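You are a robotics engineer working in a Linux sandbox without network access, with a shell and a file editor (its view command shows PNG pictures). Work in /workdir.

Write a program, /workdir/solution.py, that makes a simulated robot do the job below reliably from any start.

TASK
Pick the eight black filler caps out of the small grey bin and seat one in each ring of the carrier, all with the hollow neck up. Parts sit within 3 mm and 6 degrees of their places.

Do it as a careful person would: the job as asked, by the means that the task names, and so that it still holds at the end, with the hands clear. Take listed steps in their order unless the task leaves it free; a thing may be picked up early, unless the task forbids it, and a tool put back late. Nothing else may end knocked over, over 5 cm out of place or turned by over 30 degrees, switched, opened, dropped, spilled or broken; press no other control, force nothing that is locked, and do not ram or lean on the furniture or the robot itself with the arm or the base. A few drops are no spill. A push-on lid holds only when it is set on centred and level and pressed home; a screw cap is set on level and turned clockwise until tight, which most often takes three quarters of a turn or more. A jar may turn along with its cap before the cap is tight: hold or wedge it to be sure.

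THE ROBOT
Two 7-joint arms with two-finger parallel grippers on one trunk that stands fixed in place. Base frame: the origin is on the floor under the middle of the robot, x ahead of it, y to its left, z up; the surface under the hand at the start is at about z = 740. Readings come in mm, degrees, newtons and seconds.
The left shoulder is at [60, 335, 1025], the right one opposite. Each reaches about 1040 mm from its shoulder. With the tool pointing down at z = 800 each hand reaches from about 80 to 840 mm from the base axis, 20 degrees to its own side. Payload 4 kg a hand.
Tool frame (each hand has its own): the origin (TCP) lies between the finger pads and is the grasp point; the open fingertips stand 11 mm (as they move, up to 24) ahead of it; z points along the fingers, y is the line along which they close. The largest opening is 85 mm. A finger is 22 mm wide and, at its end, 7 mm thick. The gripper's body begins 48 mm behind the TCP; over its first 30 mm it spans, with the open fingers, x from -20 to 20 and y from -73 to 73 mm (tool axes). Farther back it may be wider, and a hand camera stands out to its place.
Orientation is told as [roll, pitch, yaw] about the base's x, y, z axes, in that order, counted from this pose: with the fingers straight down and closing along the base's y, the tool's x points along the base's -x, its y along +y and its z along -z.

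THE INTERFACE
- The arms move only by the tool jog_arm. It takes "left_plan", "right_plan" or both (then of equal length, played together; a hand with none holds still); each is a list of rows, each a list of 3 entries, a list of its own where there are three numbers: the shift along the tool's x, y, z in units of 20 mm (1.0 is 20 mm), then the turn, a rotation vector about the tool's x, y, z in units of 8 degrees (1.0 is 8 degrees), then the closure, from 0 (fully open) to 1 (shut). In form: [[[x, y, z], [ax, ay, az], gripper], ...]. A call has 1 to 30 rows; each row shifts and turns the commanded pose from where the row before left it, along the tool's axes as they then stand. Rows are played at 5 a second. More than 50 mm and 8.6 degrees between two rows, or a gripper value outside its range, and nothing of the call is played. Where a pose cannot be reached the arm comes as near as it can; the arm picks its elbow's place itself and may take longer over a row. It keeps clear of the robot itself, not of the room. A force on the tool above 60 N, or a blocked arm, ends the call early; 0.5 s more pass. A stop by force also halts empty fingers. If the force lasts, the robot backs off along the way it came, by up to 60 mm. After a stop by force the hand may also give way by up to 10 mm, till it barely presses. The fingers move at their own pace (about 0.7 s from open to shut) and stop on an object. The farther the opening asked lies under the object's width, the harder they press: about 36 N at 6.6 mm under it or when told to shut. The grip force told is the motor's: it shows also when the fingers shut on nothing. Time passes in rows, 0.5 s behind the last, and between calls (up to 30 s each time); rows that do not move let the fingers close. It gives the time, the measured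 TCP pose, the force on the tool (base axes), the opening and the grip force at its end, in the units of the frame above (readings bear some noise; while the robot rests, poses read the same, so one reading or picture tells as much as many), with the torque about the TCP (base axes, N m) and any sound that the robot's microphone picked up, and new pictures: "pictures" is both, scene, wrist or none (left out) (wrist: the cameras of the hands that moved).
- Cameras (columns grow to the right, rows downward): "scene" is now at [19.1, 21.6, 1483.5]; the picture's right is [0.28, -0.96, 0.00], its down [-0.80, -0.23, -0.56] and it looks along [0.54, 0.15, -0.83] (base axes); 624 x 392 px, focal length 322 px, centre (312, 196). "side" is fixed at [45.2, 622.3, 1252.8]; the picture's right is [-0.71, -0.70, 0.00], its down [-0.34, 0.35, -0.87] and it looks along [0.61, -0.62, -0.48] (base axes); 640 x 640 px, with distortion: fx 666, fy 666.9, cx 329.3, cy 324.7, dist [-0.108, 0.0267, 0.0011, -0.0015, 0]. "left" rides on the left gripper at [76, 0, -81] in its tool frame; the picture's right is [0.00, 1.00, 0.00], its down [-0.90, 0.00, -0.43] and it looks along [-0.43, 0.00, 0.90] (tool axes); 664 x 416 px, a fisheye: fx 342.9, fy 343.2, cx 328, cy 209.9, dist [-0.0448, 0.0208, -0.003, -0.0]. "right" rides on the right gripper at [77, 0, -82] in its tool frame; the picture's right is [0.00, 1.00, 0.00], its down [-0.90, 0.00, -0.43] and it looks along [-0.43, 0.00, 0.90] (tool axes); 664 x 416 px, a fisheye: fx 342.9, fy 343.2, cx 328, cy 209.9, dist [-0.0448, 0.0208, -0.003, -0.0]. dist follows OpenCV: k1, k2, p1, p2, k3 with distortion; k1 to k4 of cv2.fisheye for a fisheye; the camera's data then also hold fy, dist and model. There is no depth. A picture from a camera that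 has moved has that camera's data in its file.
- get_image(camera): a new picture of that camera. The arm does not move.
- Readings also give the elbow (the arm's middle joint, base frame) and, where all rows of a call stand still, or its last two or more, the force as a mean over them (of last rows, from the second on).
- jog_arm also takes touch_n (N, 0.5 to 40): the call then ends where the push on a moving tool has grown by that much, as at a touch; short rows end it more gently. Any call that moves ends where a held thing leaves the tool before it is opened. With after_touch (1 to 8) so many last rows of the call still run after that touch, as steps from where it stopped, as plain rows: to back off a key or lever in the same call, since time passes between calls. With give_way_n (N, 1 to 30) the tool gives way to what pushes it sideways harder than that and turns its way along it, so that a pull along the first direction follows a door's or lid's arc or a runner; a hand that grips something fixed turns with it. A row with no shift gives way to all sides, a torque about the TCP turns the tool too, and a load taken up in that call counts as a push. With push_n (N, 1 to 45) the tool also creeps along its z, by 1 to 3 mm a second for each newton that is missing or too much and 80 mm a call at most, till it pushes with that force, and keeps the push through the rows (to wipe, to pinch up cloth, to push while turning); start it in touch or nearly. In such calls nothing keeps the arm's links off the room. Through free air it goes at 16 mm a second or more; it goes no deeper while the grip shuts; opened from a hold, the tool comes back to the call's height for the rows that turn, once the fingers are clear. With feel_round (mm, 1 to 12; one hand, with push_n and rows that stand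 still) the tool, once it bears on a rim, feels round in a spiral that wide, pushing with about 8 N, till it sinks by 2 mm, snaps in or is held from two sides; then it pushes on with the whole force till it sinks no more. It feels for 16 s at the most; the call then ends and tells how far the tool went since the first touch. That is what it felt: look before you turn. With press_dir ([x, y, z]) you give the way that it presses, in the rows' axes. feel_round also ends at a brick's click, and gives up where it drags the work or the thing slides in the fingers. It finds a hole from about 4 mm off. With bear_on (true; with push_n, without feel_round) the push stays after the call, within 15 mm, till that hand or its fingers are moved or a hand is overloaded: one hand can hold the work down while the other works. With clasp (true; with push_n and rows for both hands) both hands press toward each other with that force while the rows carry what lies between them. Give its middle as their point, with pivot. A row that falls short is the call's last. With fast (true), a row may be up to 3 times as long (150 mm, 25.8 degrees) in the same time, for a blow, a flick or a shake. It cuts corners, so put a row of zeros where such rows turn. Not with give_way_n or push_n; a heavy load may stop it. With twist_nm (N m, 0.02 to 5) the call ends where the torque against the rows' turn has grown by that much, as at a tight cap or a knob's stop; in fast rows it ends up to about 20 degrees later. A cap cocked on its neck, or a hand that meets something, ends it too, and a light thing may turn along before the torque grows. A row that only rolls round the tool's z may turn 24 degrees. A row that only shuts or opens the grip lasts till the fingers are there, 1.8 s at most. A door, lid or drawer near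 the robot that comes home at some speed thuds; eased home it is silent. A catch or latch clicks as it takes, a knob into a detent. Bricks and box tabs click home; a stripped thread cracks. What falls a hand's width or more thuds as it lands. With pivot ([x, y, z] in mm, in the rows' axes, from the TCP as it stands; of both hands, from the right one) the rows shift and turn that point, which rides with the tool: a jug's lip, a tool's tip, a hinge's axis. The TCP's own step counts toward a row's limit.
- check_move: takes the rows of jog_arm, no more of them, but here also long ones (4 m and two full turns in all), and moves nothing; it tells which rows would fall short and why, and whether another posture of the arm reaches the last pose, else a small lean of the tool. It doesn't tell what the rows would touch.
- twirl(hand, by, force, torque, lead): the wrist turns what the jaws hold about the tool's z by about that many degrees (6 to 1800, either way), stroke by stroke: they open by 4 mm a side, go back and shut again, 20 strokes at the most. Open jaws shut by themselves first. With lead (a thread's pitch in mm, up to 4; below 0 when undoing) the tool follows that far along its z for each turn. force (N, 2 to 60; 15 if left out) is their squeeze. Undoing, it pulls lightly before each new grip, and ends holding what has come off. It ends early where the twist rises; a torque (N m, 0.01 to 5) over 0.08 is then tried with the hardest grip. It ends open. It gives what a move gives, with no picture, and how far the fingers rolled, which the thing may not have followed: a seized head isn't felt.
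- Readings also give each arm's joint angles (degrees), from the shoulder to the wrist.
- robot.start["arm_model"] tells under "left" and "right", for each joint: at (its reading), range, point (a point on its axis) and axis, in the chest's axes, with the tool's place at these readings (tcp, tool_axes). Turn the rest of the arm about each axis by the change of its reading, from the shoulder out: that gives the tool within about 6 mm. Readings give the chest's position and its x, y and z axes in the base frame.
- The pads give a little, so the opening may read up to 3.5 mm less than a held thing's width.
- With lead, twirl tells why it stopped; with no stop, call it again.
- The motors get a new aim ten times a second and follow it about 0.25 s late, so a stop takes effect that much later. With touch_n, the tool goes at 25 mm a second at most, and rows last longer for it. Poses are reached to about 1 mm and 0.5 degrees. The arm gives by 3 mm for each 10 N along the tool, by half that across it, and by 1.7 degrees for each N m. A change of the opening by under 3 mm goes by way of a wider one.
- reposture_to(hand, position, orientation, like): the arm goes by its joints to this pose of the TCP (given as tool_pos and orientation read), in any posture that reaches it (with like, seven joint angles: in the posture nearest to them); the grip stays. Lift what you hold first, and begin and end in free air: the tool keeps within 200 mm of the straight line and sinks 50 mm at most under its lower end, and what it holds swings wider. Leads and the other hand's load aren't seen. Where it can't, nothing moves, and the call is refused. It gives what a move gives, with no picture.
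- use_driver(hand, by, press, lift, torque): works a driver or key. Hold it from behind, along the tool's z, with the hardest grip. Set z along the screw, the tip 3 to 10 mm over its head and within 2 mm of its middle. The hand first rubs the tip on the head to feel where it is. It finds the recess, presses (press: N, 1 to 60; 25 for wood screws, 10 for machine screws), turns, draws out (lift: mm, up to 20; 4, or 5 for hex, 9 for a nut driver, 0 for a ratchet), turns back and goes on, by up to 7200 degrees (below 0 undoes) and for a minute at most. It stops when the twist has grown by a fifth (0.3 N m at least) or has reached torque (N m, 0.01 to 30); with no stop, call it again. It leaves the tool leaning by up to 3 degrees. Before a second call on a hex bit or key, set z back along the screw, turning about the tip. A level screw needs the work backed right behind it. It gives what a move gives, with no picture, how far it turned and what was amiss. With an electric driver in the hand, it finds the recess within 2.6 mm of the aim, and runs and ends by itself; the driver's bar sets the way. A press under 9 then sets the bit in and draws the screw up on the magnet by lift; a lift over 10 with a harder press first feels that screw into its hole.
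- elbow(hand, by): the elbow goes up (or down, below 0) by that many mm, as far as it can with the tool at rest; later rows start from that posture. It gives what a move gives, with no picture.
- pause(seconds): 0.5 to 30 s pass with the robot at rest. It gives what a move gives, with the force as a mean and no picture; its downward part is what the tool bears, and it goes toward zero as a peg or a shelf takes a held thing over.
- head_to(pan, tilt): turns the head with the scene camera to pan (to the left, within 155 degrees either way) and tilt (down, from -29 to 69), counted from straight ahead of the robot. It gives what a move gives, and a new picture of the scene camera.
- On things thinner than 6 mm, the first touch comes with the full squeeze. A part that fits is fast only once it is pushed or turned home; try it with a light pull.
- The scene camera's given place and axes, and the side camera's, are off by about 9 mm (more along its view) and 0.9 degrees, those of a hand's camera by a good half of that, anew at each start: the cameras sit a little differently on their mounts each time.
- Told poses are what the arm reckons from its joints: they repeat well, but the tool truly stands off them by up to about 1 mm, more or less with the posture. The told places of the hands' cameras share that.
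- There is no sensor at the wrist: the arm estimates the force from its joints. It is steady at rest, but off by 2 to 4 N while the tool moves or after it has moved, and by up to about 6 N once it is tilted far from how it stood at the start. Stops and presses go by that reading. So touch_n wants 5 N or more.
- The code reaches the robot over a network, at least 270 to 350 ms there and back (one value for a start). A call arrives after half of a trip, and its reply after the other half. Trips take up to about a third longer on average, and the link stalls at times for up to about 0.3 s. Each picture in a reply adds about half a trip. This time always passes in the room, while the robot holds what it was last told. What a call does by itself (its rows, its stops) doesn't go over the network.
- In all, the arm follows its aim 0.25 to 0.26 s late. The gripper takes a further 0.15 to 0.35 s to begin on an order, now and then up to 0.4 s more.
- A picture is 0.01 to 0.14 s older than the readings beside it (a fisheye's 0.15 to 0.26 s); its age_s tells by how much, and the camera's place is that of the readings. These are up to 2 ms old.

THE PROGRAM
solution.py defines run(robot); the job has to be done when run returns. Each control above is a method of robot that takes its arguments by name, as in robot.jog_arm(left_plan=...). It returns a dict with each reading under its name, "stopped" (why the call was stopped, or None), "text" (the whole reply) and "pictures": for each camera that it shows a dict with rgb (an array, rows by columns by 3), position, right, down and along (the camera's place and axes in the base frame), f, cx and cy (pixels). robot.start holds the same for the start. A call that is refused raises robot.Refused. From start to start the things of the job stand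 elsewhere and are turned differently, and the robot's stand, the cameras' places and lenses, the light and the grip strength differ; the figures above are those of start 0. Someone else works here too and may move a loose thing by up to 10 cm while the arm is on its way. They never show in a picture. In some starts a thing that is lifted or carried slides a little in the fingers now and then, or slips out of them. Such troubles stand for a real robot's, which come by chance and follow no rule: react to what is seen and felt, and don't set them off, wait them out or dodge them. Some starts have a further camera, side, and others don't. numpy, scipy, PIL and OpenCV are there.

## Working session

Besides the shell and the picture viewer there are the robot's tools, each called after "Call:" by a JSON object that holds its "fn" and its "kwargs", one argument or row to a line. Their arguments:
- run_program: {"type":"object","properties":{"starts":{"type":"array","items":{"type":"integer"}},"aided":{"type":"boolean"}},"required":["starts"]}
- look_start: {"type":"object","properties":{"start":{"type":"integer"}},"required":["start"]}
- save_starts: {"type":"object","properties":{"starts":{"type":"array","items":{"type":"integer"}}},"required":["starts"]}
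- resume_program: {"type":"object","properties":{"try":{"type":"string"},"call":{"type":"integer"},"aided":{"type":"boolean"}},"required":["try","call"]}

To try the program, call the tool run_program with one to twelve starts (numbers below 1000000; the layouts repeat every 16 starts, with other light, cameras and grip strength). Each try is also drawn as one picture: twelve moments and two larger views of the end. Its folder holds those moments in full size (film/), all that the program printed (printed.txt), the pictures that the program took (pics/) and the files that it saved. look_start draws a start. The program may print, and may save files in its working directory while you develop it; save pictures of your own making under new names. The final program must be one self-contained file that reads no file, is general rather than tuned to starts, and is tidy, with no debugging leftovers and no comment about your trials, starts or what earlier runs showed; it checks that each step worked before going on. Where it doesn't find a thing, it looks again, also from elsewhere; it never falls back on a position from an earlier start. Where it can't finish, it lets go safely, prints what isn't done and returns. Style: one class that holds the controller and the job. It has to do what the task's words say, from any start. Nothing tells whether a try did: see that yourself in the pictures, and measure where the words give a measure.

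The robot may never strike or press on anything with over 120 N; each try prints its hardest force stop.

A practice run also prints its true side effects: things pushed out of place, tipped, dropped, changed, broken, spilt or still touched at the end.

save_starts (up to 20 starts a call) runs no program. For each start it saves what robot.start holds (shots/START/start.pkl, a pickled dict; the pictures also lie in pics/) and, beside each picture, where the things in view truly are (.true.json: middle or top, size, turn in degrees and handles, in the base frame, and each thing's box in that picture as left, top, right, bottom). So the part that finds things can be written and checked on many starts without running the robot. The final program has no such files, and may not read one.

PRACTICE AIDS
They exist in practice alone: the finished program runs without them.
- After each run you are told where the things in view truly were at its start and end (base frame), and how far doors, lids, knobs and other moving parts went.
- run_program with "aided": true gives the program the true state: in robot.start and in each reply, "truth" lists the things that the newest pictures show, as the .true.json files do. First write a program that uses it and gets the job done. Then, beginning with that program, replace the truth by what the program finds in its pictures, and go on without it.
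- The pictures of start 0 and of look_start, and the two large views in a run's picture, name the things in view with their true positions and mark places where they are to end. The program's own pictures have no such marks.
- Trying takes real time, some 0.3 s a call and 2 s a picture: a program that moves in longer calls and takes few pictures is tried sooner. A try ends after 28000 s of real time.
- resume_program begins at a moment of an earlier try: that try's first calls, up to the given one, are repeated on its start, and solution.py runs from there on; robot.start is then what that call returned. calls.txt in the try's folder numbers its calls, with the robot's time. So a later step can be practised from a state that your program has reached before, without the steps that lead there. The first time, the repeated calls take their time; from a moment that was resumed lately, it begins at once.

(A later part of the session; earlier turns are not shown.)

View /workdir/v/a.png

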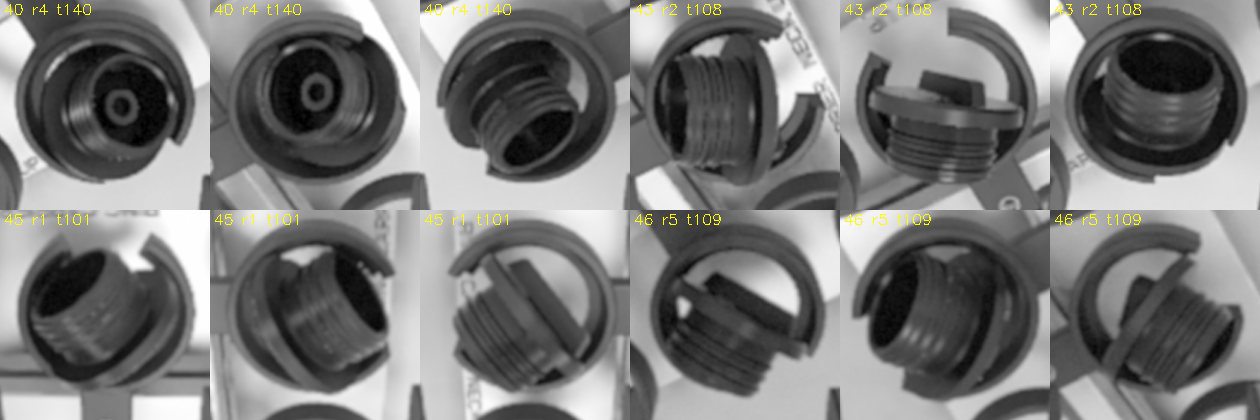

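```bash
cd /workdir && sed -n 328,362p src/p1_base.py && sed -n 1,290p src/p3_do.py
```

```text
CAP_BULK = shape([(0, 0, -CAP_END, FLANGE_LOW, 0, 21)] + CAP.tubes)


def grasp_pose(grip, tilt):
    """The tool's pose in a cap's frame; tilted, the pads' low corners keep their height."""
    aside = 6.0 * np.sin(np.radians(tilt))
    return (shift(z=grip.contact) @ turn(y=grip.facing + tilt)
            @ shift(aside, 0, grip.depth - np.abs(aside) - fingertip(grip.width)))


def backed_off(tools, length):
    """Tools moved as steeply upward as is possible at right angles to their closing line."""
    closing = tools[..., :3, 1]
    way = unit((0.0, 0.0, 1.0) - closing * closing[..., 2:])
    return shift(*np.moveaxis(length * way, -1, 0)) @ tools


def thing(form, pose):
    return SimpleNamespace(form=form, pose=pose, views=[])


def gap_to(form, pose, points):
    """The signed distance from points to a shape."""
    local = to_local(pose, points)
    gap = np.full(points.shape[:-1], np.inf)
    for x, y, low, high, inner, outer in form.tubes:
        radius = np.hypot(local[..., 0] - x, local[..., 1] - y)
        across = np.maximum(radius - outer, inner - radius) if inner else radius - outer
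        along = np.maximum(low - local[..., 2], local[..., 2] - high)
        gap = np.minimum(gap, np.hypot(np.maximum(across, 0), np.maximum(along, 0))
                         + np.minimum(np.maximum(across, along), 0))
    for low, high in form.boxes:
        out = np.maximum(low - local, local - high)
        gap = np.minimum(gap, np.linalg.norm(np.maximum(out, 0), axis=-1)
                         + np.minimum(out.max(-1), 0))

    def all_but_ring(self, ring):
        return [item for item in self.things() if distance(item.pose, self.seat_pose(ring)) > 20]

    def ring_empty(self, ring, views):
        """Whether light ground is plainly seen through a ring."""
        seat, others = self.seat_pose(ring), self.all_but_ring(ring)
        points = to_world(seat, np.vstack([circle(0, 0, FLANGE_HIGH, r, 12) for r in (5, 12)])[:, :3])
        light = []
        for view in views:
            if distance(view.pose, seat) < 520:
                levels = sample(view.grey, project(view, points[in_sight(view, points, others)]))
                light += list(levels > 0.3 * np.percentile(view.grey, 80))
        return len(light) >= 10 and np.mean(light) > 0.6

    def cap_seated(self, ring, view):
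        """Whether a view from close by shows a cap that sits level in a ring, neck up."""
        seat, others = self.seat_pose(ring), self.all_but_ring(ring)
        cap = thing(CAP, seat)
        self.adjust([(cap, [view], SEATED_PLAY)], (4, 3, 2, 2), others)
        found = support([view], cap, others)
        return (found.mouth_count >= 25 and found.mouth > 0.5
                and distance(cap.pose, seat) < 2.8 and axis_angle(cap.pose, seat) < 5)

    def follow_furniture(self, view):
        """Fit the carrier to a new view, and notice if it or the bin was moved."""
        things = self.things()
        for item in (self.carrier, self.bin):
            before, count = item.pose, len(visible_outline(view, item, things).points)
            if distance(view.pose, before) > 380 or count < 50:
                continue
            if item is self.carrier:
                self.adjust([(item, [view], STANDING_PLAY)], (4, 3, 2, 2), things)
            if traced([view], item, things) < PLAIN - 8 / count or distance(before, item.pose) > 4:
                raise RuntimeError("the carrier or the bin is not where it was")

    def measure_hold(self, hand, views):
        """Find how the cap sits in the fingers, for it may have slid; tells if it is seen."""
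        hold, things, tool = self.held[hand], self.things(), self.tool(hand)
        expected = tool @ hold.pose
        cap = thing(CAP, expected)
        for view in views:
            view.held[hand] = cap
        offsets = np.transpose(combinations(np.arange(-12, 13, 1.5), [0], np.arange(-12, 13, 1.5)))
        moves, pivot, ranking = offsets @ tool[:3, :3].T, shift(z=hold.grip.contact), []
        for tilt in range(-40, 41, 5):
            cap.pose = expected @ pivot @ turn(y=tilt) @ np.linalg.inv(pivot)
            scores = np.hstack([edge_score(view, visible_outline(view, cap, things), 1.2, moves)
                                for view in views])
            scores = (scores.sum(1) / (scores.shape[1] + 10) - 0.003 * abs(tilt)
                      - 0.005 * np.linalg.norm(offsets, axis=1))
            ranking.append((scores.max(), shift(*moves[scores.argmax()]) @ cap.pose))
        trials = []
        for pose, play, handicap in ((expected, HELD_PLAY, 0.0),
                                     (max(ranking, key=lambda trial: trial[0])[1], SLID_PLAY, 0.1)):
            cap.pose = pose
            self.adjust([(cap, views, play)], (4, 3, 2, 2), things, axes=tool)
            trials.append((traced(views, cap, things) - handicap, cap.pose))
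        score, cap.pose = max(trials, key=lambda trial: trial[0])
        if score < 0.3:
            cap.pose, hold.usable = expected, False
        hold.pose = np.linalg.inv(tool) @ cap.pose
        return hold.usable

    def survey(self):
        """Look at the whole table from above, and from elsewhere while something is missing."""
        searching = not (self.caps or self.held or len(self.filled) == len(RINGS))
        for hand in HANDS:
            self.lift(hand)
        self.views = [] if self.calibrated else [
            self.view_of(hand, self.robot.start["pictures"][hand]) for hand in HANDS]
        for x, y, yaw in LOOKOUTS:
            for hand in HANDS:
                try:
                    if SIDE[hand] * self.tool(OTHER[hand])[1, 3] > y - 330:
                        self.park(OTHER[hand])
                    self.travel(hand, shift(x, SIDE[hand] * y, self.table_z + 280)
                                @ turn(z=SIDE[hand] * (yaw - 180)) @ turn(y=-25) @ turn(z=180)
                                @ POINTING_DOWN)
                except RuntimeError as trouble:
                    print(f"Looking from where the {hand} hand is: {trouble}.")
                self.look(hand)
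            self.surveyed = self.take_stock()
            missing = len(RINGS) - len(self.filled) - len(self.caps) - len(self.held)
            if missing <= 0:
                self.doubtful = set()
            if self.surveyed and missing <= (0 if searching else len(self.doubtful)):
                break
        if not self.surveyed:
            raise RuntimeError("the carrier and the bin are not found")

    def take_stock(self):
        """Find all things in the views at hand; tells whether carrier and bin are found."""
        pads = [] if self.calibrated else [self.find_pads(hand) for hand in HANDS]
        seats = [self.seat_pose(ring) for ring in self.filled]
        if not self.find_furniture(self.views, pads):
            return False
        self.table_z = self.bin.pose[2, 3] = self.carrier.pose[2, 3]
        for view in self.views:
            self.map_obstacles(view)
        rings = set(range(len(RINGS)))
        self.filled = {ring for ring in rings for seat in seats
                       if distance(self.seat_pose(ring), seat) < 5}
        empty = {ring for ring in rings if self.ring_empty(ring, self.views)}
        self.filled, self.doubtful = self.filled - empty, rings - (self.filled ^ empty)
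        for view in self.views[::-1]:
            self.find_caps(view)
        if pads:
            fits = [(item, self.views, STANDING_PLAY) for item in (self.carrier, self.bin)]
            fits += [(cap, cap.views, LYING_PLAY) for cap in self.caps if len(cap.views) > 1]
            self.adjust(fits + pads, (3, 2, 2), self.things(), mounts=True)
        self.calibrated = True
        return True

    # Planning

    def clearance(self, tools, opening, hold=None, but=None):
        """How far the hand, and a cap in it, keeps from everything known at each of tools."""
        spheres = hand_spheres(opening)
        if hold:
            spheres = np.vstack([spheres, np.append(hold.pose[:3, 3], FLANGE_R + 2)])
        points, radii = to_world(tools, spheres[:, :3]), spheres[:, 3]
        gaps = points[..., 2] - self.table_z
        low = gaps - radii < 110
        obstacles = [item for item in self.things() if item is not but]
        obstacles += [thing(CARRIER_BASE, self.carrier.pose)] if self.carrier else []
        for item in obstacles:
            form = CAP_BULK if item.form is CAP else item.form
            near = low & (np.linalg.norm(points - item.pose[:3, 3], axis=-1) - radii < form.size + 25)
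            gaps[near] = np.minimum(gaps[near], gap_to(form, item.pose, points[near]))
        # The instruction card leans back against the wall, so there is room over its foot.
        foot = points - 0.35 * (points[..., 2:] - self.table_z) * (1, 0, 0)
        room = np.where(points[..., 0] > 330, self.free_room[cell_of(foot)] - CELL, np.inf)
        return (np.minimum(gaps, room) - radii).min(-1)

    def effort(self, hand, tools):
        """What it costs an arm to take up each of tools; infinite where it cannot."""
        angles, room = postures(self.arms[hand], tools)
        cost = np.abs(angles - self.angles(hand)).max(1) / 150 + np.maximum(20 - room, 0) / 12
        failures = sum((np.abs(tools[:, :3, 1] @ missed[:3, 1]) > 0.9)
                       & (distance(tools, missed) < 25) for missed in self.misses)
        cost += np.where(failures < 3, 6 * failures, np.inf)
        other = self.arms[OTHER[hand]]
        parked = np.vstack(arm_points(other, postures(other, self.parking(OTHER[hand]))[0]))
        gaps = cdist(arm_points(self.arms[hand], angles).reshape(-1, 3), parked)
        return np.where((room > 4) & (gaps.reshape(len(tools), -1).min(1) > ARM_GAP), cost, np.inf)

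    def parking(self, hand):
        """The poses in which a hand may wait at its own side."""
        return shift(*PARKING[hand], self.table_z + 180) @ turn(z=[180, 0]) @ POINTING_DOWN

    def raised(self, tools):
        return shift(z=np.maximum(self.table_z + TRAVEL_HEIGHT - tools[..., 2, 3], 0)) @ tools

    def open_rings(self):
        """The empty rings of the row that is being filled; the row farther off comes first."""
        rows = sorted((range(4), range(4, 8)), key=lambda row: (
            -len(self.filled & set(row)), -sum(self.seat_pose(ring)[0, 3] for ring in row)))
        rows = [[ring for ring in row if ring not in self.filled | self.doubtful
                 and all(distance(cap.pose, self.seat_pose(ring)) > 55 for cap in self.caps)]
                for row in rows]
        return rows[0] or rows[1]

    def seating_tilts(self, hand):
        """For each tilt of a hold by the neck, whether the hand reaches an open ring with it."""
        seats = np.array([self.seat_pose(ring) for ring in self.open_rings() or range(len(RINGS))])
        index, spins, tilts = combinations(range(len(seats)), range(0, 360, 45), NECK.tilts)
        tools = self.raised(seats[index] @ turn(z=spins) @ grasp_pose(NECK, tilts))
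        fine = np.isfinite(self.effort(hand, tools)) & (self.clearance(tools, NECK.opening) > 5)
        return {tilt: fine[tilts == tilt].any() for tilt in NECK.tilts}

    def plan_pick(self, caps, hands=HANDS):
        """The cheapest way to take one of caps, or None."""
        seating = {hand: self.seating_tilts(hand) for hand in HANDS if caps}
        best = None
        for cap in caps:
            for grip in (NECK,) if cap.pose[2, 2] > 0.7 else (FLANGE, RIB):
                if best and best.cost < grip.cost + 1:
                    continue
                spins, tilts = combinations(grip.spins, grip.tilts)
                tools = cap.pose @ turn(z=spins) @ grasp_pose(grip, tilts)
                steep = axis_angle(tools, POINTING_DOWN) < 42
                tools, tilts = tools[steep], tilts[steep]
                if len(tools) == 0:
                    continue
                high = self.raised(backed_off(tools, APPROACH))
                gap = np.min([self.clearance(poses, grip.opening, but=cap)
                              for poses in (tools, backed_off(tools, 20), high)], 0)
                cost = (grip.cost + np.where(gap > 2, np.maximum(9 - gap, 0) ** 2 / 8, np.inf)
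                        + (axis_angle(tools, POINTING_DOWN) / 35) ** 2
                        + (np.minimum(np.abs(tilts), 40) / 30) ** 2)
                eyes = (backed_off(tools, APPROACH) @ self.mounts["left"] - cap.pose)[:, :3, 3]
                cost += 0.8 * (np.abs(unit(eyes) @ cap.pose[:3, 2]) > 0.955)  # it shines head-on
                for hand in hands:
                    if grip is NECK:
                        direct = np.array([seating[hand][tilt] for tilt in tilts])
                    else:
                        direct = any(seating[OTHER[hand]].values())
                    total = cost + self.effort(hand, tools) + self.effort(hand, high) + 5 * (1 - direct)
                    i = total.argmin()
                    if total[i] < (best.cost if best else np.inf):
                        best = SimpleNamespace(
                            cost=total[i], cap=cap, hand=hand, grip=grip, tilt=tilts[i],
                            grasp=np.linalg.inv(cap.pose) @ tools[i], high=high[i])
        return best

    def plan_setting(self, hand, targets, costs=0.0):
        """The index of the best of the poses for the held cap, or None."""
        hold = self.held[hand]
        tools = targets @ np.linalg.inv(hold.pose)
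        costs = costs + (axis_angle(tools, POINTING_DOWN) / 35) ** 2
        fine = np.isfinite(costs) & (axis_angle(tools, POINTING_DOWN) < 50)
        if not fine.any():
            return None
        tools, high = tools[fine], self.raised(tools[fine])
        gap = np.minimum(self.clearance(tools, hold.grip.opening),
                         self.clearance(high, hold.grip.opening))
        costs = (costs[fine] + self.effort(hand, tools) + self.effort(hand, high)
                 + np.where(gap > 0.5, 0, np.inf))
        return np.flatnonzero(fine)[costs.argmin()] if np.isfinite(costs.min()) else None

    def plan_handover(self, giver):
        """The giver's tool pose, and the taker's grasp and tilt, for passing a cap on."""
        taker, hold = OTHER[giver], self.held[giver]
        x, y, z, yaw, spin = combinations((420, 480), (-60, 0, 60), (160, 210), (-30, 0, 30),
                                          range(0, 360, 45))
        caps = shift(x, y, self.table_z + z) @ turn(z=yaw) @ turn(90 * SIDE[giver]) @ turn(z=spin)
        gives = caps @ np.linalg.inv(hold.pose)
        costs = (self.effort(giver, gives) + self.effort(giver, gives @ shift(z=-STANDOFF))
                 + z / 100 - gives[:, 2, 0])
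        for poses in (gives, gives @ shift(z=-STANDOFF)):
            costs[self.clearance(poses, hold.grip.opening, hold) < 20] = np.inf
        order = np.argsort(costs)[:80]
        seating, plans = self.seating_tilts(taker), []
        for cross, tilt in zip(*combinations((-90, 90), (-20, 0, 20))):
            grasp = turn(z=cross) @ grasp_pose(NECK, tilt)
            own = hand_spheres(hold.grip.opening)
            other = hand_spheres(NECK.opening)
            apart = cdist(own[:, :3], to_world(hold.pose @ grasp, other[:, :3]))
            if (apart - own[:, 3:] - other[:, 3]).min() < 5:
                continue
            total = costs[order] + (tilt / 30) ** 2 + 5 * (not seating[tilt])
            for poses in (caps[order] @ grasp, caps[order] @ shift(z=STANDOFF) @ grasp):
                total = total + self.effort(taker, poses)
                total[self.clearance(poses, NECK.opening) < 20] = np.inf
            plans.append((total.min(), gives[order[total.argmin()]], grasp, tilt))
        plans = [plan for plan in plans if np.isfinite(plan[0])]
        return min(plans, key=lambda plan: plan[0])[1:] if plans else None

    def route(self, hand, start, goal, depth=3):
        """Joint angles to pass, goal included, so that the hand stays high and clear."""
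        arm, angles = self.arms[hand], np.linspace(start, goal, 17)
        tools = forward(arm, angles)[0]
        line = np.linspace(tools[0], tools[-1], 17)
        gaps = self.clearance(tools, self.opening(hand), self.held.get(hand))
        if (line[:, 2, 3].min() - tools[:, 2, 3].min() < 35 and distance(tools, line).max() < 120
                and gaps.min() > min(12, gaps[0] - 2, gaps[-1] - 2)):
            return [goal]
        back, up = combinations((30, 90, -20), (15, 60, 110))
        middles = shift(*(line[8] - tools[8])[:3, 3]) @ shift(-back, 0, up) @ tools[8]
        vias, short = inverse(arm, middles, angles[[8] * len(middles)], 10)
        gaps = self.clearance(middles, self.opening(hand), self.held.get(hand))
        costs = np.where((short < 3) & (joint_room(arm, vias) > 0),
                         np.maximum(30 - gaps, 0) + np.hypot(back - 30, up) / 10, np.inf)
        if depth == 0 or np.isinf(costs.min()):
            raise RuntimeError(f"no free way for the {hand} hand")
        via = vias[costs.argmin()]
        return self.route(hand, start, via, depth - 1) + self.route(hand, via, goal, depth - 1)

    # Moving

    def take(self, reply):
        """Keep a reply's readings, and notice a cap that has left the fingers."""
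        self.now = reply
        for hand, hold in list(self.held.items()):
            hold.usable &= abs(self.opening(hand) - hold.grip.width) < 7
            if self.opening(hand) < 1.5:
                del self.held[hand]
                raise RuntimeError(f"a cap slipped out of the {hand} hand")

    def glide(self, hand, *goals, step=45.0, **guard):
        """Move along straight lines; gives how far from the last goal the tool ends."""
        pose, rows = self.tool(hand), []
        for goal in goals:
            for each in straight_path(pose, goal, step):
                rows.append([(to_local(pose, each[:3, 3]) / 20).tolist(),
                             (turn_between(pose, each) / 8).tolist(), self.closure[hand]])
                pose = each
        for first in range(0, len(rows), 30):
            self.take(self.robot.jog_arm(**{hand + "_plan": rows[first:first + 30]}, **guard,
```

```bash
cd /workdir && sed -n 290,560p src/p3_do.py
```

```text
            self.take(self.robot.jog_arm(**{hand + "_plan": rows[first:first + 30]}, **guard,
                                         pictures="none"))
            if self.now["stopped"]:
                break
        return distance(self.tool(hand), pose)

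    def set_opening(self, hand, opening):
        self.closure[hand] = max(1 - opening / FULL_OPENING, 0.0)
        self.glide(hand, self.tool(hand))

    def lift(self, hand):
        tool = self.tool(hand)
        if distance(tool, self.raised(tool)) > 8:
            self.glide(hand, self.raised(tool), step=20.0)

    def swing(self, hand, angles, pose):
        """Go to a pose by the joints or, where that is refused, along the same way by rows."""
        try:
            self.take(self.robot.reposture_to(
                hand=hand, position=pose[:3, 3].tolist(),
                orientation=roll_pitch_yaw(pose).tolist(), like=angles.tolist()))
        except self.robot.Refused:
            way = forward(self.arms[hand], np.linspace(self.angles(hand), angles, 9)[1:-1])[0]
            self.glide(hand, *way, pose, step=25.0)

    def travel(self, hand, goal):
        """Go to a pose in free air, elbow up."""
        arm = self.arms[hand]
        (angles,), (room,) = postures(arm, goal[None])
        if room < 0:
            raise RuntimeError(f"the {hand} hand cannot reach where it is to go")
        self.lift(hand)
        if np.abs(angles - self.angles(hand)).max() < 25 and distance(self.tool(hand), goal) < 60:
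            self.glide(hand, goal)
        else:
            for via in self.route(hand, self.angles(hand), angles):
                self.swing(hand, via, goal if via is angles else forward(arm, via[None])[0][0])
                if self.now["stopped"]:
                    break
        if distance(self.tool(hand), goal) > 4:
            raise RuntimeError(f"the {hand} hand stopped on its way")

    def park(self, hand):
        poses = self.parking(hand)
        if distance(self.tool(hand), poses[0]) > 30:
            self.travel(hand, poses[self.effort(hand, poses).argmin()])

    # The steps of the job

    def grasp(self, hand, grip, tilt):
        """Shut the fingers; the cap is held if they stop at the right width."""
        self.set_opening(hand, 0.0)
        if not max(grip.width - 4, 2) < self.opening(hand) < grip.width + 2.5:
            self.set_opening(hand, max(grip.opening, self.opening(hand) + 8))
            raise RuntimeError(f"the {hand} hand did not get hold of the cap")
        pose = np.linalg.inv(grasp_pose(grip, tilt))
        self.held[hand], self.aim = SimpleNamespace(grip=grip, pose=pose, usable=True), None

    def release(self, hand):
        self.aim = None
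        self.set_opening(hand, max(self.held.pop(hand).grip.opening, self.opening(hand) + 8))

    def look_at(self, hand, cap):
        """Look again at a cap and its surroundings; gives the cap as now seen, or None."""
        view = self.look(hand)
        self.follow_furniture(view)
        self.find_caps(view)
        near = [each for each in self.caps if distance(each.pose, cap.pose) < 33]
        if near and traced([view], near[0], self.things()) > PLAIN:
            return self.learn_cap(near[0].pose[:3, 3], near) or near[0]
        self.caps = [each for each in self.caps if distance(each.pose, cap.pose) >= 33]
        return None

    def pick(self):
        """Take a loose cap, unless the looks on the way call for another plan."""
        perched = [cap for cap in self.caps if cap.pose[2, 3] > self.table_z + 40]
        plan = self.plan_pick(perched) or self.plan_pick(self.caps)
        if plan is None:
            raise RuntimeError("no loose cap is found within reach")
        hand, grip, self.aim = plan.hand, plan.grip, plan.cap.pose @ plan.grasp
        self.park(OTHER[hand])
        self.travel(hand, plan.high)
        self.set_opening(hand, grip.opening)
        cap = self.look_at(hand, plan.cap)
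        plan = self.plan_pick([cap], [hand]) if cap else None
        if plan is None:
            return
        self.aim = cap.pose @ plan.grasp
        if plan.grip is not grip:
            self.set_opening(hand, plan.grip.opening)
        if np.linalg.norm(turn_between(self.tool(hand), plan.high)) > 20:
            self.travel(hand, plan.high)
        self.glide(hand, plan.high, backed_off(self.aim, APPROACH), step=25.0)
        seen = self.look_at(hand, cap)
        if seen is None or distance(seen.pose, cap.pose) > 6 or axis_angle(seen.pose, cap.pose) > 12:
            return
        tool = aligned(seen.pose, cap.pose) @ plan.grasp
        if self.glide(hand, backed_off(tool, 35), tool, step=5.0, touch_n=10.0) > 3:
            raise RuntimeError("the fingers met something on the way to a cap")
        self.grasp(hand, plan.grip, plan.tilt)
        self.caps = [each for each in self.caps if each is not seen]
        self.lift(hand)

    def turn_over(self, giver):
        """Pass the cap to the other hand, which takes it by the neck."""
        taker, plan = OTHER[giver], self.plan_handover(giver)
        if plan is None:
            self.held[giver].usable = False
            return
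        give, grasp, tilt = plan
        self.aim = give
        self.set_opening(taker, NECK.opening)
        self.travel(giver, give)
        self.travel(taker, give @ self.held[giver].pose @ shift(z=STANDOFF) @ grasp)
        back = {giver: self.tool(giver) @ shift(z=-STANDOFF), taker: self.tool(taker)}
        try:
            if not self.measure_hold(giver, [self.look(hand) for hand in HANDS]):
                raise RuntimeError("the cap that is to be passed on is not plainly seen")
            cap = self.tool(giver) @ self.held[giver].pose
            if self.glide(taker, cap @ shift(z=40) @ grasp, cap @ grasp, step=5.0, touch_n=10.0) > 3:
                raise RuntimeError("the hands touched in passing a cap")
            self.grasp(taker, NECK, tilt)
        except RuntimeError:
            self.glide(taker, back[taker], step=20.0)
            self.park(taker)
            raise
        self.release(giver)
        try:
            self.glide(giver, back[giver], step=20.0)
        finally:
            self.park(giver)

    def seat(self, hand):
        """Set the cap into an open ring, unless the looks on the way call for another plan."""
        hold = self.held[hand]
        rings, spins = combinations(self.open_rings(), range(0, 360, 15))
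        seats = np.array([self.seat_pose(ring) for ring in rings]) @ turn(z=spins)
        from_other = np.linalg.norm(seats[:, :3, 3] - self.arms[OTHER[hand]].points[1], axis=1)
        best = self.plan_setting(hand, seats, -from_other / 100)
        if best is None:
            hold.usable = False
            return
        ring, self.aim = rings[best], seats[best] @ np.linalg.inv(hold.pose)
        self.park(OTHER[hand])
        self.travel(hand, self.raised(self.aim))
        for above, below, step in ((50, 24, 5.0), (15, -0.7, 2.5)):
            view = self.look(hand)
            if not self.measure_hold(hand, [view]) or self.plan_setting(hand, seats[[best]]) is None:
                return
            self.follow_furniture(view)
            tool = self.seat_pose(ring) @ turn(z=spins[best]) @ np.linalg.inv(hold.pose)
            if self.glide(hand, *shift(z=[above, below]) @ tool, step=step, touch_n=9.0) > 5.5:
                self.doubtful.add(ring)
                hold.usable = False
                return
        self.release(hand)
        self.lift(hand)
        (self.filled if self.cap_seated(ring, self.look(hand)) else self.doubtful).add(ring)
        self.surveyed = len(self.filled) < len(RINGS)  # a last look at it all

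    def inspect(self, ring):
        """Look closely at a ring from three sides; a cap that lies wrongly on it is taken."""
        spins, tilts = combinations(range(0, 360, 30), NECK.tilts)
        tools = self.raised(self.seat_pose(ring) @ turn(z=spins) @ grasp_pose(NECK, tilts))
        costs = np.array([self.effort(hand, tools) + (tilts / 20) ** 2 for hand in HANDS])
        costs[:, self.clearance(tools, NECK.opening) < 10] = np.inf
        views = []
        while len(views) < 3 and np.isfinite(costs.min()):
            which, best = np.unravel_index(costs.argmin(), costs.shape)
            hand = HANDS[which]
            costs[:, np.cos(np.radians(spins - spins[best])) > 0.4] = np.inf
            self.park(OTHER[hand])
            self.travel(hand, tools[best])
            self.set_opening(hand, NECK.opening)
            views.append(self.look(hand))
            self.follow_furniture(views[-1])
            if self.cap_seated(ring, views[-1]):
                return self.filled.add(ring)
            if self.ring_empty(ring, views[-1:]):
                return None
        cap = self.identify_on_ring(ring, views) if len(views) > 1 else None
        if cap is None:
            raise RuntimeError("it is not plain what lies on a ring")
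        self.caps = [each for each in self.caps if distance(each.pose, cap.pose) > 33] + [cap]
        return None

    def room_at(self, places):
        """How far points on the table are from everything known."""
        things = self.things() + [thing(CARRIER_BASE, self.carrier.pose)]
        return np.min([self.free_room[cell_of(places)] * self.table_seen[cell_of(places)]]
                      + [gap_to(item.form, item.pose, places + (0, 0, 20)) for item in things], 0)

    def put_down(self, hand):
        """Set the held cap on a free part of the table that both hands reach well."""
        x, y = combinations(range(340, 660, 30), range(-300, 301, 30))
        places = shift(x, y, self.table_z)
        room = self.room_at(places[:, :3, 3])
        costs = np.hypot(x - 480, y) / 100 + np.where(room > 45, np.maximum(85 - room, 0) / 10, np.inf)
        index, rest, yaw = combinations(np.argsort(costs)[:4], (0, 1, 3), range(0, 360, 30))
        lean, height = np.array([each[:2] for each in RESTS])[rest].T
        targets = np.vstack([places[index] @ shift(z=height) @ turn(z=yaw) @ turn(y=way * lean)
                             for way in (1, -1)])
        best = self.plan_setting(hand, targets, np.tile(costs[index] + 3 * (rest > 1), 2))
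        if best is None:
            raise RuntimeError("there is no place to put the cap down")
        target, self.aim = targets[best], targets[best] @ np.linalg.inv(self.held[hand].pose)
        self.park(OTHER[hand])
        self.travel(hand, self.raised(self.aim))
        view = self.look(hand)
        self.measure_hold(hand, [view])
        self.find_caps(view)
        if any(distance(cap.pose, target) < 70 for cap in self.caps):
            return
        tool = target @ np.linalg.inv(self.held[hand].pose)
        if self.glide(hand, *shift(z=[45, -3]) @ tool, step=4.0, touch_n=8.0) > 20:
            raise RuntimeError("something is in the way of putting the cap down")
        self.release(hand)
        self.caps.append(thing(CAP, target))
        self.lift(hand)
        self.views = []
        self.find_caps(self.look(hand))

    def step(self):
        """Do what is next."""
        if self.aim is not None:
            self.aim, self.misses = None, self.misses + [self.aim]
        hand = next(iter(self.held), None)
        if not self.surveyed:
            self.survey()
        elif hand and not (self.held[hand].usable and self.open_rings()):
            self.put_down(hand)
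        elif hand and self.held[hand].grip is NECK:
            self.seat(hand)
        elif hand:
            self.turn_over(hand)
        elif self.doubtful:
            self.inspect(self.doubtful.pop())
        else:
            self.pick()

    def give_up(self):
        """Put down what is held, and clear the hands away."""
        for action in (self.put_down, self.park):
            for hand in HANDS:
                try:
                    if hand in self.held or action == self.park:
                        action(hand)
                except (RuntimeError, self.robot.Refused) as trouble:
                    print(f"In clearing the {hand} hand away: {trouble}.")
        print(f"Not done: {len(RINGS) - len(self.filled)} rings are not seen to hold a cap.")

    def work(self):
        troubles = 0
        for _ in range(MOST_STEPS):
            try:
                self.step()
            except (RuntimeError, self.robot.Refused) as trouble:
                print(f"Looking again: {trouble}.")
                self.surveyed, troubles = False, troubles + 1
            if self.surveyed and len(self.filled) == len(RINGS):
                return print("Done: all caps are seen to sit in their rings.")
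            if troubles > MOST_TROUBLES:
                break
        return self.give_up()


def run(robot):
    CapSeater(robot).work()
```

```bash
cd /workdir && cat dev/build.sh dev/rec.py dev/lg.py dev/snap.py dev/rv.py dev/ed.py; ls; ls runs 2>/dev/null | tail -30
```

```text
#!/bin/bash
cd /workdir
if [ "$1" = final ]; then cat src/p1_base.py src/p2_see.py src/p3_do.py > solution.py
else cat src/p1_base.py src/p2_see.py src/p3_do.py dev/rec.py > solution.py; fi
python3 -c "import ast;ast.parse(open('solution.py').read())" && wc -l solution.py


# ---- development only ----
import pickle, time, traceback
np.set_printoptions(precision=1, suppress=True, linewidth=200)


NOTES = open("notes.txt", "w")
_print = print


def print(*a, **kw):
    _print(*a, **kw)
    if "file" not in kw:
        _print(*a, file=NOTES, flush=True)


STRESS = 4


class Recorder:
    def __init__(self, robot):
        self.robot, self.start, self.Refused, self.marks = robot, robot.start, robot.Refused, []
        self.log, self.truth, self.n = [("start", {}, self.pack(robot.start))], robot.start.get("truth"), 0

    def pack(self, reply):
        reply = dict(reply)
        reply["pictures"] = {k: dict(p, rgb=cv2.imencode(".png", np.asarray(p["rgb"]))[1].tobytes())
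                             for k, p in (reply.get("pictures") or {}).items() if k in HANDS}
        return reply

    def __getattr__(self, name):
        def call(**kw):
            self.n += 1
            try:
                reply = getattr(self.robot, name)(**kw)
            except self.Refused as e:
                self.log.append((name, kw, str(e)))
                print(f"   #{self.n} REFUSED {name} {str(e)[:300]}", file=NOTES)
                raise
            self.log.append((name, kw, self.pack(reply)))
            if reply.get("truth") and reply.get("pictures"):
                self.truth = reply["truth"]
            extra = [l for l in reply["text"].split("\n") if not l.startswith(("left_", "right_", "t:", "chest", "head", "left joints", "right joints", "truth")) and name != "get_image"]
            if reply["stopped"] or extra:
                print(f"   #{self.n} {name} {' | '.join(extra)[:90]}", file=NOTES)
            return reply
        return call


class Dev(CapSeater):
    def say(self, *a):
        print(f"[{self.now['t']:.0f}s #{self.robot.n}]", *a, file=NOTES, flush=True)

    def nearest(self, pose, name="black filler cap"):
        ts = [t for t in self.robot.truth or [] if t["name"] == name]
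        if not ts:
            return "no truth"
        t = min(ts, key=lambda t: np.linalg.norm(np.array(t["centre"]) - pose[:3, 3]))
        if name != "black filler cap":
            return f"err {(pose[:3, 3] - t['centre'])[:2]}"
        return f"err {pose[:3, 3] - t['centre']} tilt {180 - axis_angle(pose, shift()):.0f}/{t['tilt']}"

    def survey(self):
        super().survey()
        self.say("survey: filled", sorted(map(int, self.filled)), "doubtful", sorted(map(int, self.doubtful)), "table", round(self.table_z, 1), "carrier", self.carrier.pose[:3, 3], "bin", self.bin.pose[:3, 3],
                 "caps", [(*map(int, c.pose[:3, 3]), int(axis_angle(c.pose, shift()))) for c in self.caps])

    def plan_pick(self, caps, hands=HANDS):
        p = super().plan_pick(caps, hands)
        self.say("plan", *((p.hand, p.grip.width, "tilt", p.tilt, "cost", round(p.cost, 1), p.cap.pose[:3, 3]) if p else ("none",)))
        return p

    def look_at(self, hand, cap):
        c = super().look_at(hand, cap)
        self.say("  look_at", *((self.nearest(c.pose), len(c.views), "views; caps", len(self.caps)) if c else ("gone",)))
        return c

    def measure_hold(self, hand, views):
        before = self.held[hand].pose
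        self.robot.marks.append((self.robot.n, hand, self.held[hand].grip.width, before, self.mounts[hand], [(i.pose, i.form is CAP) for i in self.things()]))
        ok = super().measure_hold(hand, views)
        after = self.held[hand].pose
        slide = distance(before, after) + axis_angle(before, after) / 4 if ok else 99
        self.say("  hold" if slide < 1.5 else "  HOLD", f"{slide:.1f}", (after - before)[:3, 3], turn_between(before, after)[1].round(1), "traced", [round(float(traced([v], v.held[hand], self.things())), 2) for v in views], self.nearest(self.tool(hand) @ after))
        return ok

    drops, rng = 0, None

    def swing(self, hand, angles, pose):
        self.rng = self.rng or np.random.default_rng(int(self.robot.start["pictures"]["left"]["rgb"].sum()))
        if hand in self.held and self.drops < STRESS and self.rng.random() < 0.3:
            self.drops += 1
            q = np.linspace(self.angles(hand), angles, 21)[self.rng.integers(3, 21)]
            here = forward(self.arms[hand], q[None])[0][0]
            super().swing(hand, q, here)
            way = (pose - here)[:3, 3] * (1, 1, 0)
            way = unit(way) * min(np.linalg.norm(way), 100)
            hold = self.held.pop(hand)
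            self.closure[hand] = 1 - (hold.grip.width + 20) / FULL_OPENING
            self.glide(hand, shift(*way) @ self.tool(hand), step=25.0)
            self.set_opening(hand, hold.grip.width + 20)
            self.set_opening(hand, 0)
            self.say("DROP at", here[:3, 3], hold.grip.width)
            self.held[hand] = hold
            self.take(self.now)
        super().swing(hand, angles, pose)

    def grasp(self, hand, grip, tilt):
        try:
            super().grasp(hand, grip, tilt)
        finally:
            self.say("  grasp", hand, self.opening(hand), "F", self.now[hand + "_force"])

    def release(self, hand):
        self.say("  release", hand, "F", self.now[hand + "_force"], "cap at", (self.tool(hand) @ self.held[hand].pose)[:3, 3], "carrier", self.nearest(self.carrier.pose, "ring carrier"))
        super().release(hand)

    def cap_seated(self, ring, view):
        s = super().cap_seated(ring, view)
        self.say("  ring" if s else "  RING", ring, "seated" if s else "amiss", self.nearest(self.seat_pose(ring)))
        return s

    def inspect(self, ring):
        self.say("INSPECT", ring)
        return super().inspect(ring)

    def identify_on_ring(self, ring, views):
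        c = super().identify_on_ring(ring, views)
        self.say("  on_ring", self.nearest(c.pose) if c else None)
        return c

    def turn_over(self, hand):
        self.say("turn_over", hand)
        super().turn_over(hand)

    def put_down(self, hand):
        self.say("put_down", hand)
        super().put_down(hand)

    def seat(self, hand):
        self.say("seat", hand)
        return super().seat(hand)


def run(robot):
    rec = Recorder(robot)
    t0 = time.process_time()
    try:
        job = Dev(rec)
        job.work()
        print("end: t", job.now["t"], "calls", rec.n, "cpu", round(time.process_time() - t0), "filled", len(job.filled))
    except Exception:
        print(traceback.format_exc())
    pickle.dump(rec.log, open("log.pkl", "wb"))
    pickle.dump(rec.marks, open("marks.pkl", "wb"))
import sys,time,pickle,glob,numpy as np,cv2
sys.path.insert(0,'/workdir/dev')
np.set_printoptions(precision=1,suppress=True,linewidth=190)
exec(''.join(open('/workdir/src/'+f).read() for f in ('p1_base.py','p2_see.py','p3_do.py')))
def unpack(r):
    r=dict(r); r['pictures']={k:dict(p,rgb=cv2.imdecode(np.frombuffer(p['rgb'],np.uint8),1)) for k,p in r['pictures'].items()}; return r
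def load(run): return pickle.load(open(f'/workdir/runs/{run}/log.pkl','rb'))
def readings(L,n):
    while isinstance(L[n][2],str) or 'left_tool_pos' not in L[n][2]: n-=1
    return L[n][2]
def true_cap(t):
    c=np.array(t['centre'],float)
    return shift(*c)@turn(z=t['yaw'])@turn(t['tilt']-180)
import show
from viz import tile
class Stop(BaseException): pass
class Replay:
    """Gives the recorded replies in order, whatever is asked; stops after call n."""
    Refused=type('Refused',(Exception,),{})
    def __init__(s,L,n): s.L,s.i,s.n=L,0,n; s.start=unpack(L[0][2])
    def __getattr__(s,name):
        def call(**kw):
            if s.i>=s.n or s.i+1>=len(s.L) or s.L[s.i+1][0]!=name: raise Stop(f'{s.i} {name}')
            s.i+=1; r=s.L[s.i][2]
            if isinstance(r,str): raise s.Refused(r)
            return unpack(r)
        return call
def surveyed(run):
    """A job calibrated on the first two pictures of a run."""
    L=load(run); J=CapSeater(SimpleNamespace(start=unpack(L[0][2])))
    J.views=[J.view_of(h,J.robot.start['pictures'][h]) for h in HANDS]
    for n in [n for n,e in enumerate(L) if e[0]=='get_image'][:2]: J.views.append(view_at(J,L,n))
    J.take_stock(); return J,L
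def view_at(J,L,n):
    J.now=readings(L,n); h=L[n][1]['camera']
    return J.view_of(h,unpack(L[n][2])['pictures'][h])
def truth_caps(L,n): return [t for t in L[n][2]['truth'] if 'cap' in t['name']]
G=globals()
class U(pickle.Unpickler):
    def persistent_load(s,k): return G[k]
def wrapped(): pass
def snap(run,n):
    d,loc=U(open(f'/tmp/snap_{run}_{n}.pkl','rb')).load(); L=load(run)
    J=CapSeater(SimpleNamespace(start=unpack(L[0][2]))); d.pop("step",0); vars(J).update(d); return J,L,loc
# replay a run with the sources in DIR and pickle the job's state at each trouble
import sys
D=sys.argv[1]
exec(open('/workdir/dev/lg.py').read().replace("/workdir/src/",f"/workdir/{D}/"))
def state(J):
    d={k:v for k,v in vars(J).items() if k!='robot'}
    return d
class P(pickle.Pickler):
    def persistent_id(s,o):
        for k in ('CAP','CARRIER','BIN','NECK','FLANGE','RIB'):
            if o is G[k]: return k
for run in sys.argv[2:]:
    L=load(run); R=Replay(L,9999); J=CapSeater(R); step=J.step
    def wrapped():
        try: step()
        except (RuntimeError,R.Refused) as e:
            import traceback
            tb=e.__traceback__; loc={}
            while tb:
                if tb.tb_frame.f_code.co_name=='travel': loc={k:tb.tb_frame.f_locals[k] for k in ('hand','goal')}
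                tb=tb.tb_next
            P(open(f'/tmp/snap_{run}_{R.i}.pkl','wb')).dump((state(J),loc)); print(run,R.i,e,flush=True); raise
    J.step=wrapped
    try: J.work()
    except Stop as e: print('stop',e)
exec(open('/workdir/dev/lg.py').read())
import re
def ring_cases(run):
    L=load(run); notes=open(f'runs/{run}/notes.txt').read().split('INSPECT')[1:]; seen=set()
    for blk in notes:
        if 'on_ring' not in blk: continue
        ns=[int(x) for x in re.findall(r'#(\d+)\]\s+RING',blk)][:3]; ring=int(blk.split()[0])
        if ring in seen: continue
        seen.add(ring); yield L,ring,ns,re.search(r'on_ring (.*)',blk)[1]
if __name__=='__main__':
  ims=[]
  for run in sys.argv[1:]:
    J,L=surveyed(run)
    for L,ring,ns,res in ring_cases(run):
        vs=[view_at(J,L,n) for n in ns]; s=J.seat_pose(ring)[:3,3]
        t=min([t for n in ns for t in truth_caps(L,n)],key=lambda t:np.linalg.norm(t['centre']-s))
        print(run,ring,ns,res,'truth',t['centre']-s,t['tilt'])
        ims+=[show.overlay(G,v,[],centre=s,half=70,k=1.5,label=f"{run[9:]} r{ring} t{t['tilt']}") for v in vs]+[np.zeros((5,5,3),np.uint8)]*(3-len(vs))
  cv2.imwrite('v/a.png',tile(ims,6))
def sub(path, old, new, count=1):
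    s=open(path).read(); assert s.count(old)>=1,(path,old); open(path,'w').write(s.replace(old,new,count))
def between(path,a,b,new):
    s=open(path).read(); i=s.index(a); j=s.index(b,i) if b else len(s); open(path,'w').write(s[:i]+new+s[j:])
P1,P2,P3='/workdir/src/p1_base.py','/workdir/src/p2_see.py','/workdir/src/p3_do.py'
dev
pics
runs
shots
solution.py
src
src_008b
src_009
src_010
start0
v
006_start7
006_start9
007_start0
007_start1
007_start6
007_start9
008_start0
008_start1
008_start6
008_start9
009_start16
009_start18
009_start20
009_start21
009_start22
009_start23
009_start24
009_start25
009_start27
009_start28
009_start29
009_start35
010_start32
010_start33
010_start40
010_start42
010_start43
010_start45
010_start46
010_start47
```

```bash
cd /workdir && ls /tmp/snap_* 2>/dev/null | head -50; for s in 32 33 42 47; do echo "== $s"; grep -nE "Looking|DROP|survey|Not done|Done" runs/010_start$s/notes.txt | cut -c1-260 | head -40; done
```

```text
/tmp/snap_009_start16_175.pkl
/tmp/snap_009_start16_197.pkl
/tmp/snap_009_start16_228.pkl
/tmp/snap_009_start16_249.pkl
/tmp/snap_009_start16_270.pkl
/tmp/snap_009_start18_19.pkl
/tmp/snap_009_start18_234.pkl
/tmp/snap_009_start18_277.pkl
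/tmp/snap_009_start18_292.pkl
/tmp/snap_009_start18_307.pkl
/tmp/snap_009_start25_206.pkl
/tmp/snap_009_start27_175.pkl
/tmp/snap_009_start27_226.pkl
/tmp/snap_009_start27_257.pkl
/tmp/snap_009_start27_287.pkl
/tmp/snap_009_start27_317.pkl
== 32
1:[23s #6] survey: filled [] doubtful [] table 740.5 carrier [587.1 220.9 740.8] bin [ 671.6 -107.8  739.9] caps [(670, -58, 763, 18), (677, -156, 762, 18), (582, -198, 762, 17), (789, -26, 763, 179), (756, -196, 763, 179), (754, -107, 762, 18), (586, -21, 762
31:[148s #65] DROP at [648.9 155.8 884.6] 38.2
32:Looking again: a cap slipped out of the right hand.
33:[192s #84] survey: filled [0] doubtful [1, 2] table 740.0 carrier [586.7 220.7 740. ] bin [ 671.6 -107.5  740. ] caps [(677, -156, 762, 18), (789, -26, 763, 179), (756, -196, 763, 179), (586, -21, 762, 18), (591, -113, 762, 179)]
57:[292s #132] DROP at [615.2 -41.  893.2] 38.2
58:Looking again: a cap slipped out of the right hand.
59:Looking again: the carrier and the bin are not found.
60:Looking again: the carrier and the bin are not found.
61:Looking again: the carrier and the bin are not found.
62:Looking again: the carrier and the bin are not found.
63:Looking again: the carrier and the bin are not found.
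64:Looking again: the carrier and the bin are not found.
65:Looking again: the carrier and the bin are not found.
66:Looking again: the carrier and the bin are not found.
67:Looking again: the carrier and the bin are not found.
68:Looking again: the carrier and the bin are not found.
69:Looking again: the carrier and the bin are not found.
70:Not done: 4 rings are not seen to hold a cap.
== 33
1:[24s #7] survey: filled [] doubtful [] table 739.7 carrier [640.7 289.5 739.8] bin [ 672.  -111.   739.6] caps [(671, -60, 762, 18), (587, -22, 762, 18), (678, -157, 761, 18), (583, -200, 761, 18), (773, 115, 757, 179), (769, -307, 757, 179), (756, -109, 762
69:[318s #145] DROP at [453.1  -0.8 920.5] 38.2
70:Looking again: a cap slipped out of the left hand.
71:[351s #158] survey: filled [0, 1, 2, 3] doubtful [7] table 739.5 carrier [640.5 289.6 739.5] bin [ 672.1 -110.   739.5] caps [(773, 115, 757, 179), (769, -307, 757, 179), (429, 34, 756, 18)]
92:[436s #200] DROP at [ 674.7 -235.3  864.8] 53.8
93:Looking again: a cap slipped out of the right hand.
94:[450s #207] survey: filled [0, 1, 2, 3, 7] doubtful [5] table 739.5 carrier [640.  289.7 739.5] bin [ 671.7 -110.7  739.5] caps [(773, 115, 757, 179), (554, -187, 761, 0)]
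119:Looking again: no free way for the left hand.
122:[558s #263] DROP at [ 434.6 -231.3  923. ] 38.2
123:Looking from where the left hand is: a cap slipped out of the right hand.
124:Looking from where the right hand is: no free way for the left hand.
125:[655s #293] survey: filled [0, 1, 3, 4, 5] doubtful [2, 7] table 739.8 carrier [640.3 289.7 739.8] bin [ 671.9 -110.4  739.8] caps []
127:Looking again: no free way for the left hand.
128:Looking from where the left hand is: no free way for the left hand.
129:[789s #326] survey: filled [0, 1, 3, 4] doubtful [2, 5, 7] table 739.6 carrier [640.4 289.6 739.6] bin [ 672.  -110.1  739.6] caps []
131:Looking again: no free way for the left hand.
132:Looking from where the right hand is: no free way for the left hand.
133:[914s #358] survey: filled [0, 1, 3, 4] doubtful [2, 5, 7] table 739.7 carrier [640.4 289.6 739.7] bin [ 672.  -110.1  739.7] caps []
135:Looking again: no free way for the left hand.
136:Looking from where the right hand is: no free way for the left hand.
137:[1046s #390] survey: filled [0, 1, 3, 4] doubtful [2, 5, 7] table 739.6 carrier [640.6 289.8 739.6] bin [ 672.1 -110.   739.6] caps []
146:Looking again: no loose cap is found within reach.
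147:Looking from where the right hand is: no free way for the left hand.
148:[1184s #433] survey: filled [0, 1, 2, 3, 4, 7] doubtful [5] table 740.0 carrier [640.5 289.7 740. ] bin [ 672.1 -110.   740. ] caps []
153:Looking again: no loose cap is found within reach.
154:Looking from where the right hand is: no free way for the left hand.
155:[1317s #468] survey: filled [0, 1, 2, 3, 4, 7] doubtful [5] table 739.9 carrier [640.4 289.7 739.9] bin [ 671.9 -110.1  739.9] caps []
157:Looking again: no free way for the left hand.
158:[1453s #502] survey: filled [0, 1, 2, 3, 4, 7] doubtful [5] table 739.9 carrier [640.4 289.8 739.9] bin [ 671.9 -110.2  739.9] caps []
160:Looking again: no free way for the left hand.
161:Looking from where the right hand is: no free way for the left hand.
162:[1581s #534] survey: filled [0, 1, 2, 3, 4, 7] doubtful [5] table 739.8 carrier [640.3 289.8 739.8] bin [ 672.  -110.   739.8] caps []
167:Looking again: no loose cap is found within reach.
168:Looking from where the left hand is: no free way for the left hand.
169:[1725s #570] survey: filled [0, 1, 2, 3, 4, 7] doubtful [5] table 739.6 carrier [640.4 289.9 739.6] bin [ 671.9 -110.3  739.6] caps []
171:Looking again: no free way for the left hand.
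172:Looking from where the left hand is: no free way for the left hand.
173:[1863s #603] survey: filled [0, 1, 2, 3, 4, 7] doubtful [5] table 739.4 carrier [640.5 290.  739.4] bin [ 671.8 -110.4  739.4] caps []
178:Looking again: no loose cap is found within reach.
180:Not done: 1 rings are not seen to hold a cap.
== 42
1:[22s #6] survey: filled [] doubtful [] table 739.5 carrier [551.2 260.4 739.6] bin [ 622.6 -109.8  739.2] caps [(621, -59, 762, 18), (534, -199, 761, 17), (629, -157, 761, 18), (710, -20, 762, 179), (619, -294, 756, 179), (707, -108, 761, 18), (538, -21, 761
53:[214s #108] DROP at [652.8 -64.3 882.7] 38.2
54:Looking again: a cap slipped out of the right hand.
55:[229s #115] survey: filled [0, 1, 2, 3] doubtful [] table 739.5 carrier [550.8 260.7 739.5] bin [ 622.  -110.   739.5] caps [(710, -20, 762, 179), (619, -294, 756, 179), (407, -36, 756, 179), (616, -12, 761, 18)]
63:[261s #130] DROP at [628.7  34.9 879.8] 38.2
64:Looking again: a cap slipped out of the right hand.
65:[279s #138] survey: filled [0, 1, 2, 3] doubtful [] table 739.1 carrier [550.9 260.9 739.1] bin [ 622.3 -109.9  739.1] caps [(710, -20, 762, 179), (619, -294, 756, 179), (407, -36, 756, 179), (620, 82, 756, 0)]
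84:[358s #177] DROP at [450.9 -96.2 910.5] 53.8
85:Looking again: a cap slipped out of the right hand.
86:[377s #184] survey: filled [0, 1, 2, 3, 4] doubtful [7] table 740.2 carrier [550.9 260.1 740.2] bin [ 622.  -109.7  740.2] caps [(710, -20, 762, 179), (407, -36, 756, 179)]
96:[420s #204] DROP at [383.9 -46.4 907.5] 53.8
97:Looking again: a cap slipped out of the left hand.
98:[430s #210] survey: filled [0, 1, 2, 3, 4] doubtful [6, 7] table 739.1 carrier [550.7 260.9 739.1] bin [ 622.3 -109.9  739.1] caps [(710, -20, 762, 179)]
120:Looking again: no loose cap is found within reach.
121:[560s #267] survey: filled [0, 1, 2, 3, 4, 5] doubtful [] table 740.0 carrier [551.2 260.6 740. ] bin [ 622.6 -109.5  740. ] caps [(377, -109, 763, 113), (332, -256, 763, 113)]
129:Looking again: no loose cap is found within reach.
130:[622s #288] survey: filled [0, 1, 2, 3, 4, 5] doubtful [] table 739.4 carrier [551.  260.6 739.4] bin [ 622.5 -109.7  739.4] caps [(377, -109, 762, 113), (332, -256, 762, 113)]
138:Looking again: no free way for the right hand.
139:[668s #307] survey: filled [0, 1, 2, 3, 4, 5] doubtful [] table 739.8 carrier [550.7 260.5 739.8] bin [ 621.8 -109.8  739.8] caps [(332, -256, 762, 113)]
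164:[809s #373] survey: filled [0, 1, 2, 3, 4, 5, 6, 7] doubtful [] table 739.8 carrier [550.8 260.4 739.8] bin [ 622.1 -109.6  739.8] caps []
165:Done: all caps are seen to sit in their rings.
== 47
1:[22s #6] survey: filled [] doubtful [] table 739.6 carrier [563.3 248.9 739.7] bin [ 622.  -160.   739.2] caps [(621, -109, 761, 18), (628, -207, 761, 18), (537, -71, 761, 18), (533, -249, 761, 18), (706, -158, 762, 18), (659, 24, 756, 179), (725, -258, 762,
20:[112s #45] DROP at [566.1  72.  896.3] 38.2
21:Looking again: a cap slipped out of the left hand.
22:[126s #51] survey: filled [] doubtful [0, 5, 6] table 739.6 carrier [563.6 249.  739.6] bin [ 621.9 -160.2  739.6] caps [(628, -207, 761, 18), (533, -249, 761, 18), (706, -158, 762, 18), (659, 24, 756, 179), (725, -258, 762, 179), (382, -104, 757, 179), (51
58:[266s #125] DROP at [635.9 268.7 884.8] 38.2
59:Looking again: a cap slipped out of the left hand.
60:[275s #131] survey: filled [1, 3] doubtful [0, 2, 5, 6] table 739.4 carrier [563.6 249.1 739.4] bin [ 621.8 -160.4  739.4] caps [(628, -207, 761, 18), (659, 24, 756, 179), (725, -258, 762, 179), (382, -104, 757, 179)]
92:[406s #198] DROP at [455.1 219.6 912. ] 38.2
93:Looking again: a cap slipped out of the left hand.
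94:[415s #204] survey: filled [1, 2, 3, 4] doubtful [0, 5, 6] table 739.7 carrier [563.7 249.  739.7] bin [ 621.6 -160.2  739.7] caps [(659, 24, 756, 179), (725, -258, 762, 179)]
113:[503s #246] DROP at [431.2 105.4 902.5] 38.2
114:Looking again: a cap slipped out of the right hand.
115:[522s #254] survey: filled [1, 2, 3, 4] doubtful [0, 7] table 739.8 carrier [563.7 249.  739.8] bin [ 621.2 -160.   739.8] caps [(725, -258, 762, 179), (550, 32, 757, 18)]
148:Looking again: no loose cap is found within reach.
149:Looking from where the right hand is: no free way for the left hand.
150:[765s #352] survey: filled [1, 2, 3, 4, 6, 7] doubtful [0] table 739.7 carrier [563.8 248.7 739.7] bin [ 621.9 -160.2  739.7] caps []
152:Looking again: no free way for the left hand.
153:Looking from where the right hand is: no free way for the right hand.
154:Looking from where the right hand is: no free way for the left hand.
155:[892s #385] survey: filled [1, 2, 3, 4, 6, 7] doubtful [0] table 739.6 carrier [563.7 248.7 739.6] bin [ 621.8 -160.5  739.6] caps []
157:Looking again: no free way for the left hand.
158:[1052s #425] survey: filled [1, 2, 3, 4, 6, 7] doubtful [0] table 739.7 carrier [563.7 248.7 739.7] bin [ 622.  -160.2  739.7] caps [(261, 225, 756, 18)]
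168:Looking again: no free way for the right hand.
169:[1137s #453] survey: filled [1, 2, 3, 4, 6, 7] doubtful [0] table 739.7 carrier [563.7 248.8 739.7] bin [ 621.4 -160.2  739.7] caps []
177:Done: all caps are seen to sit in their rings.
```

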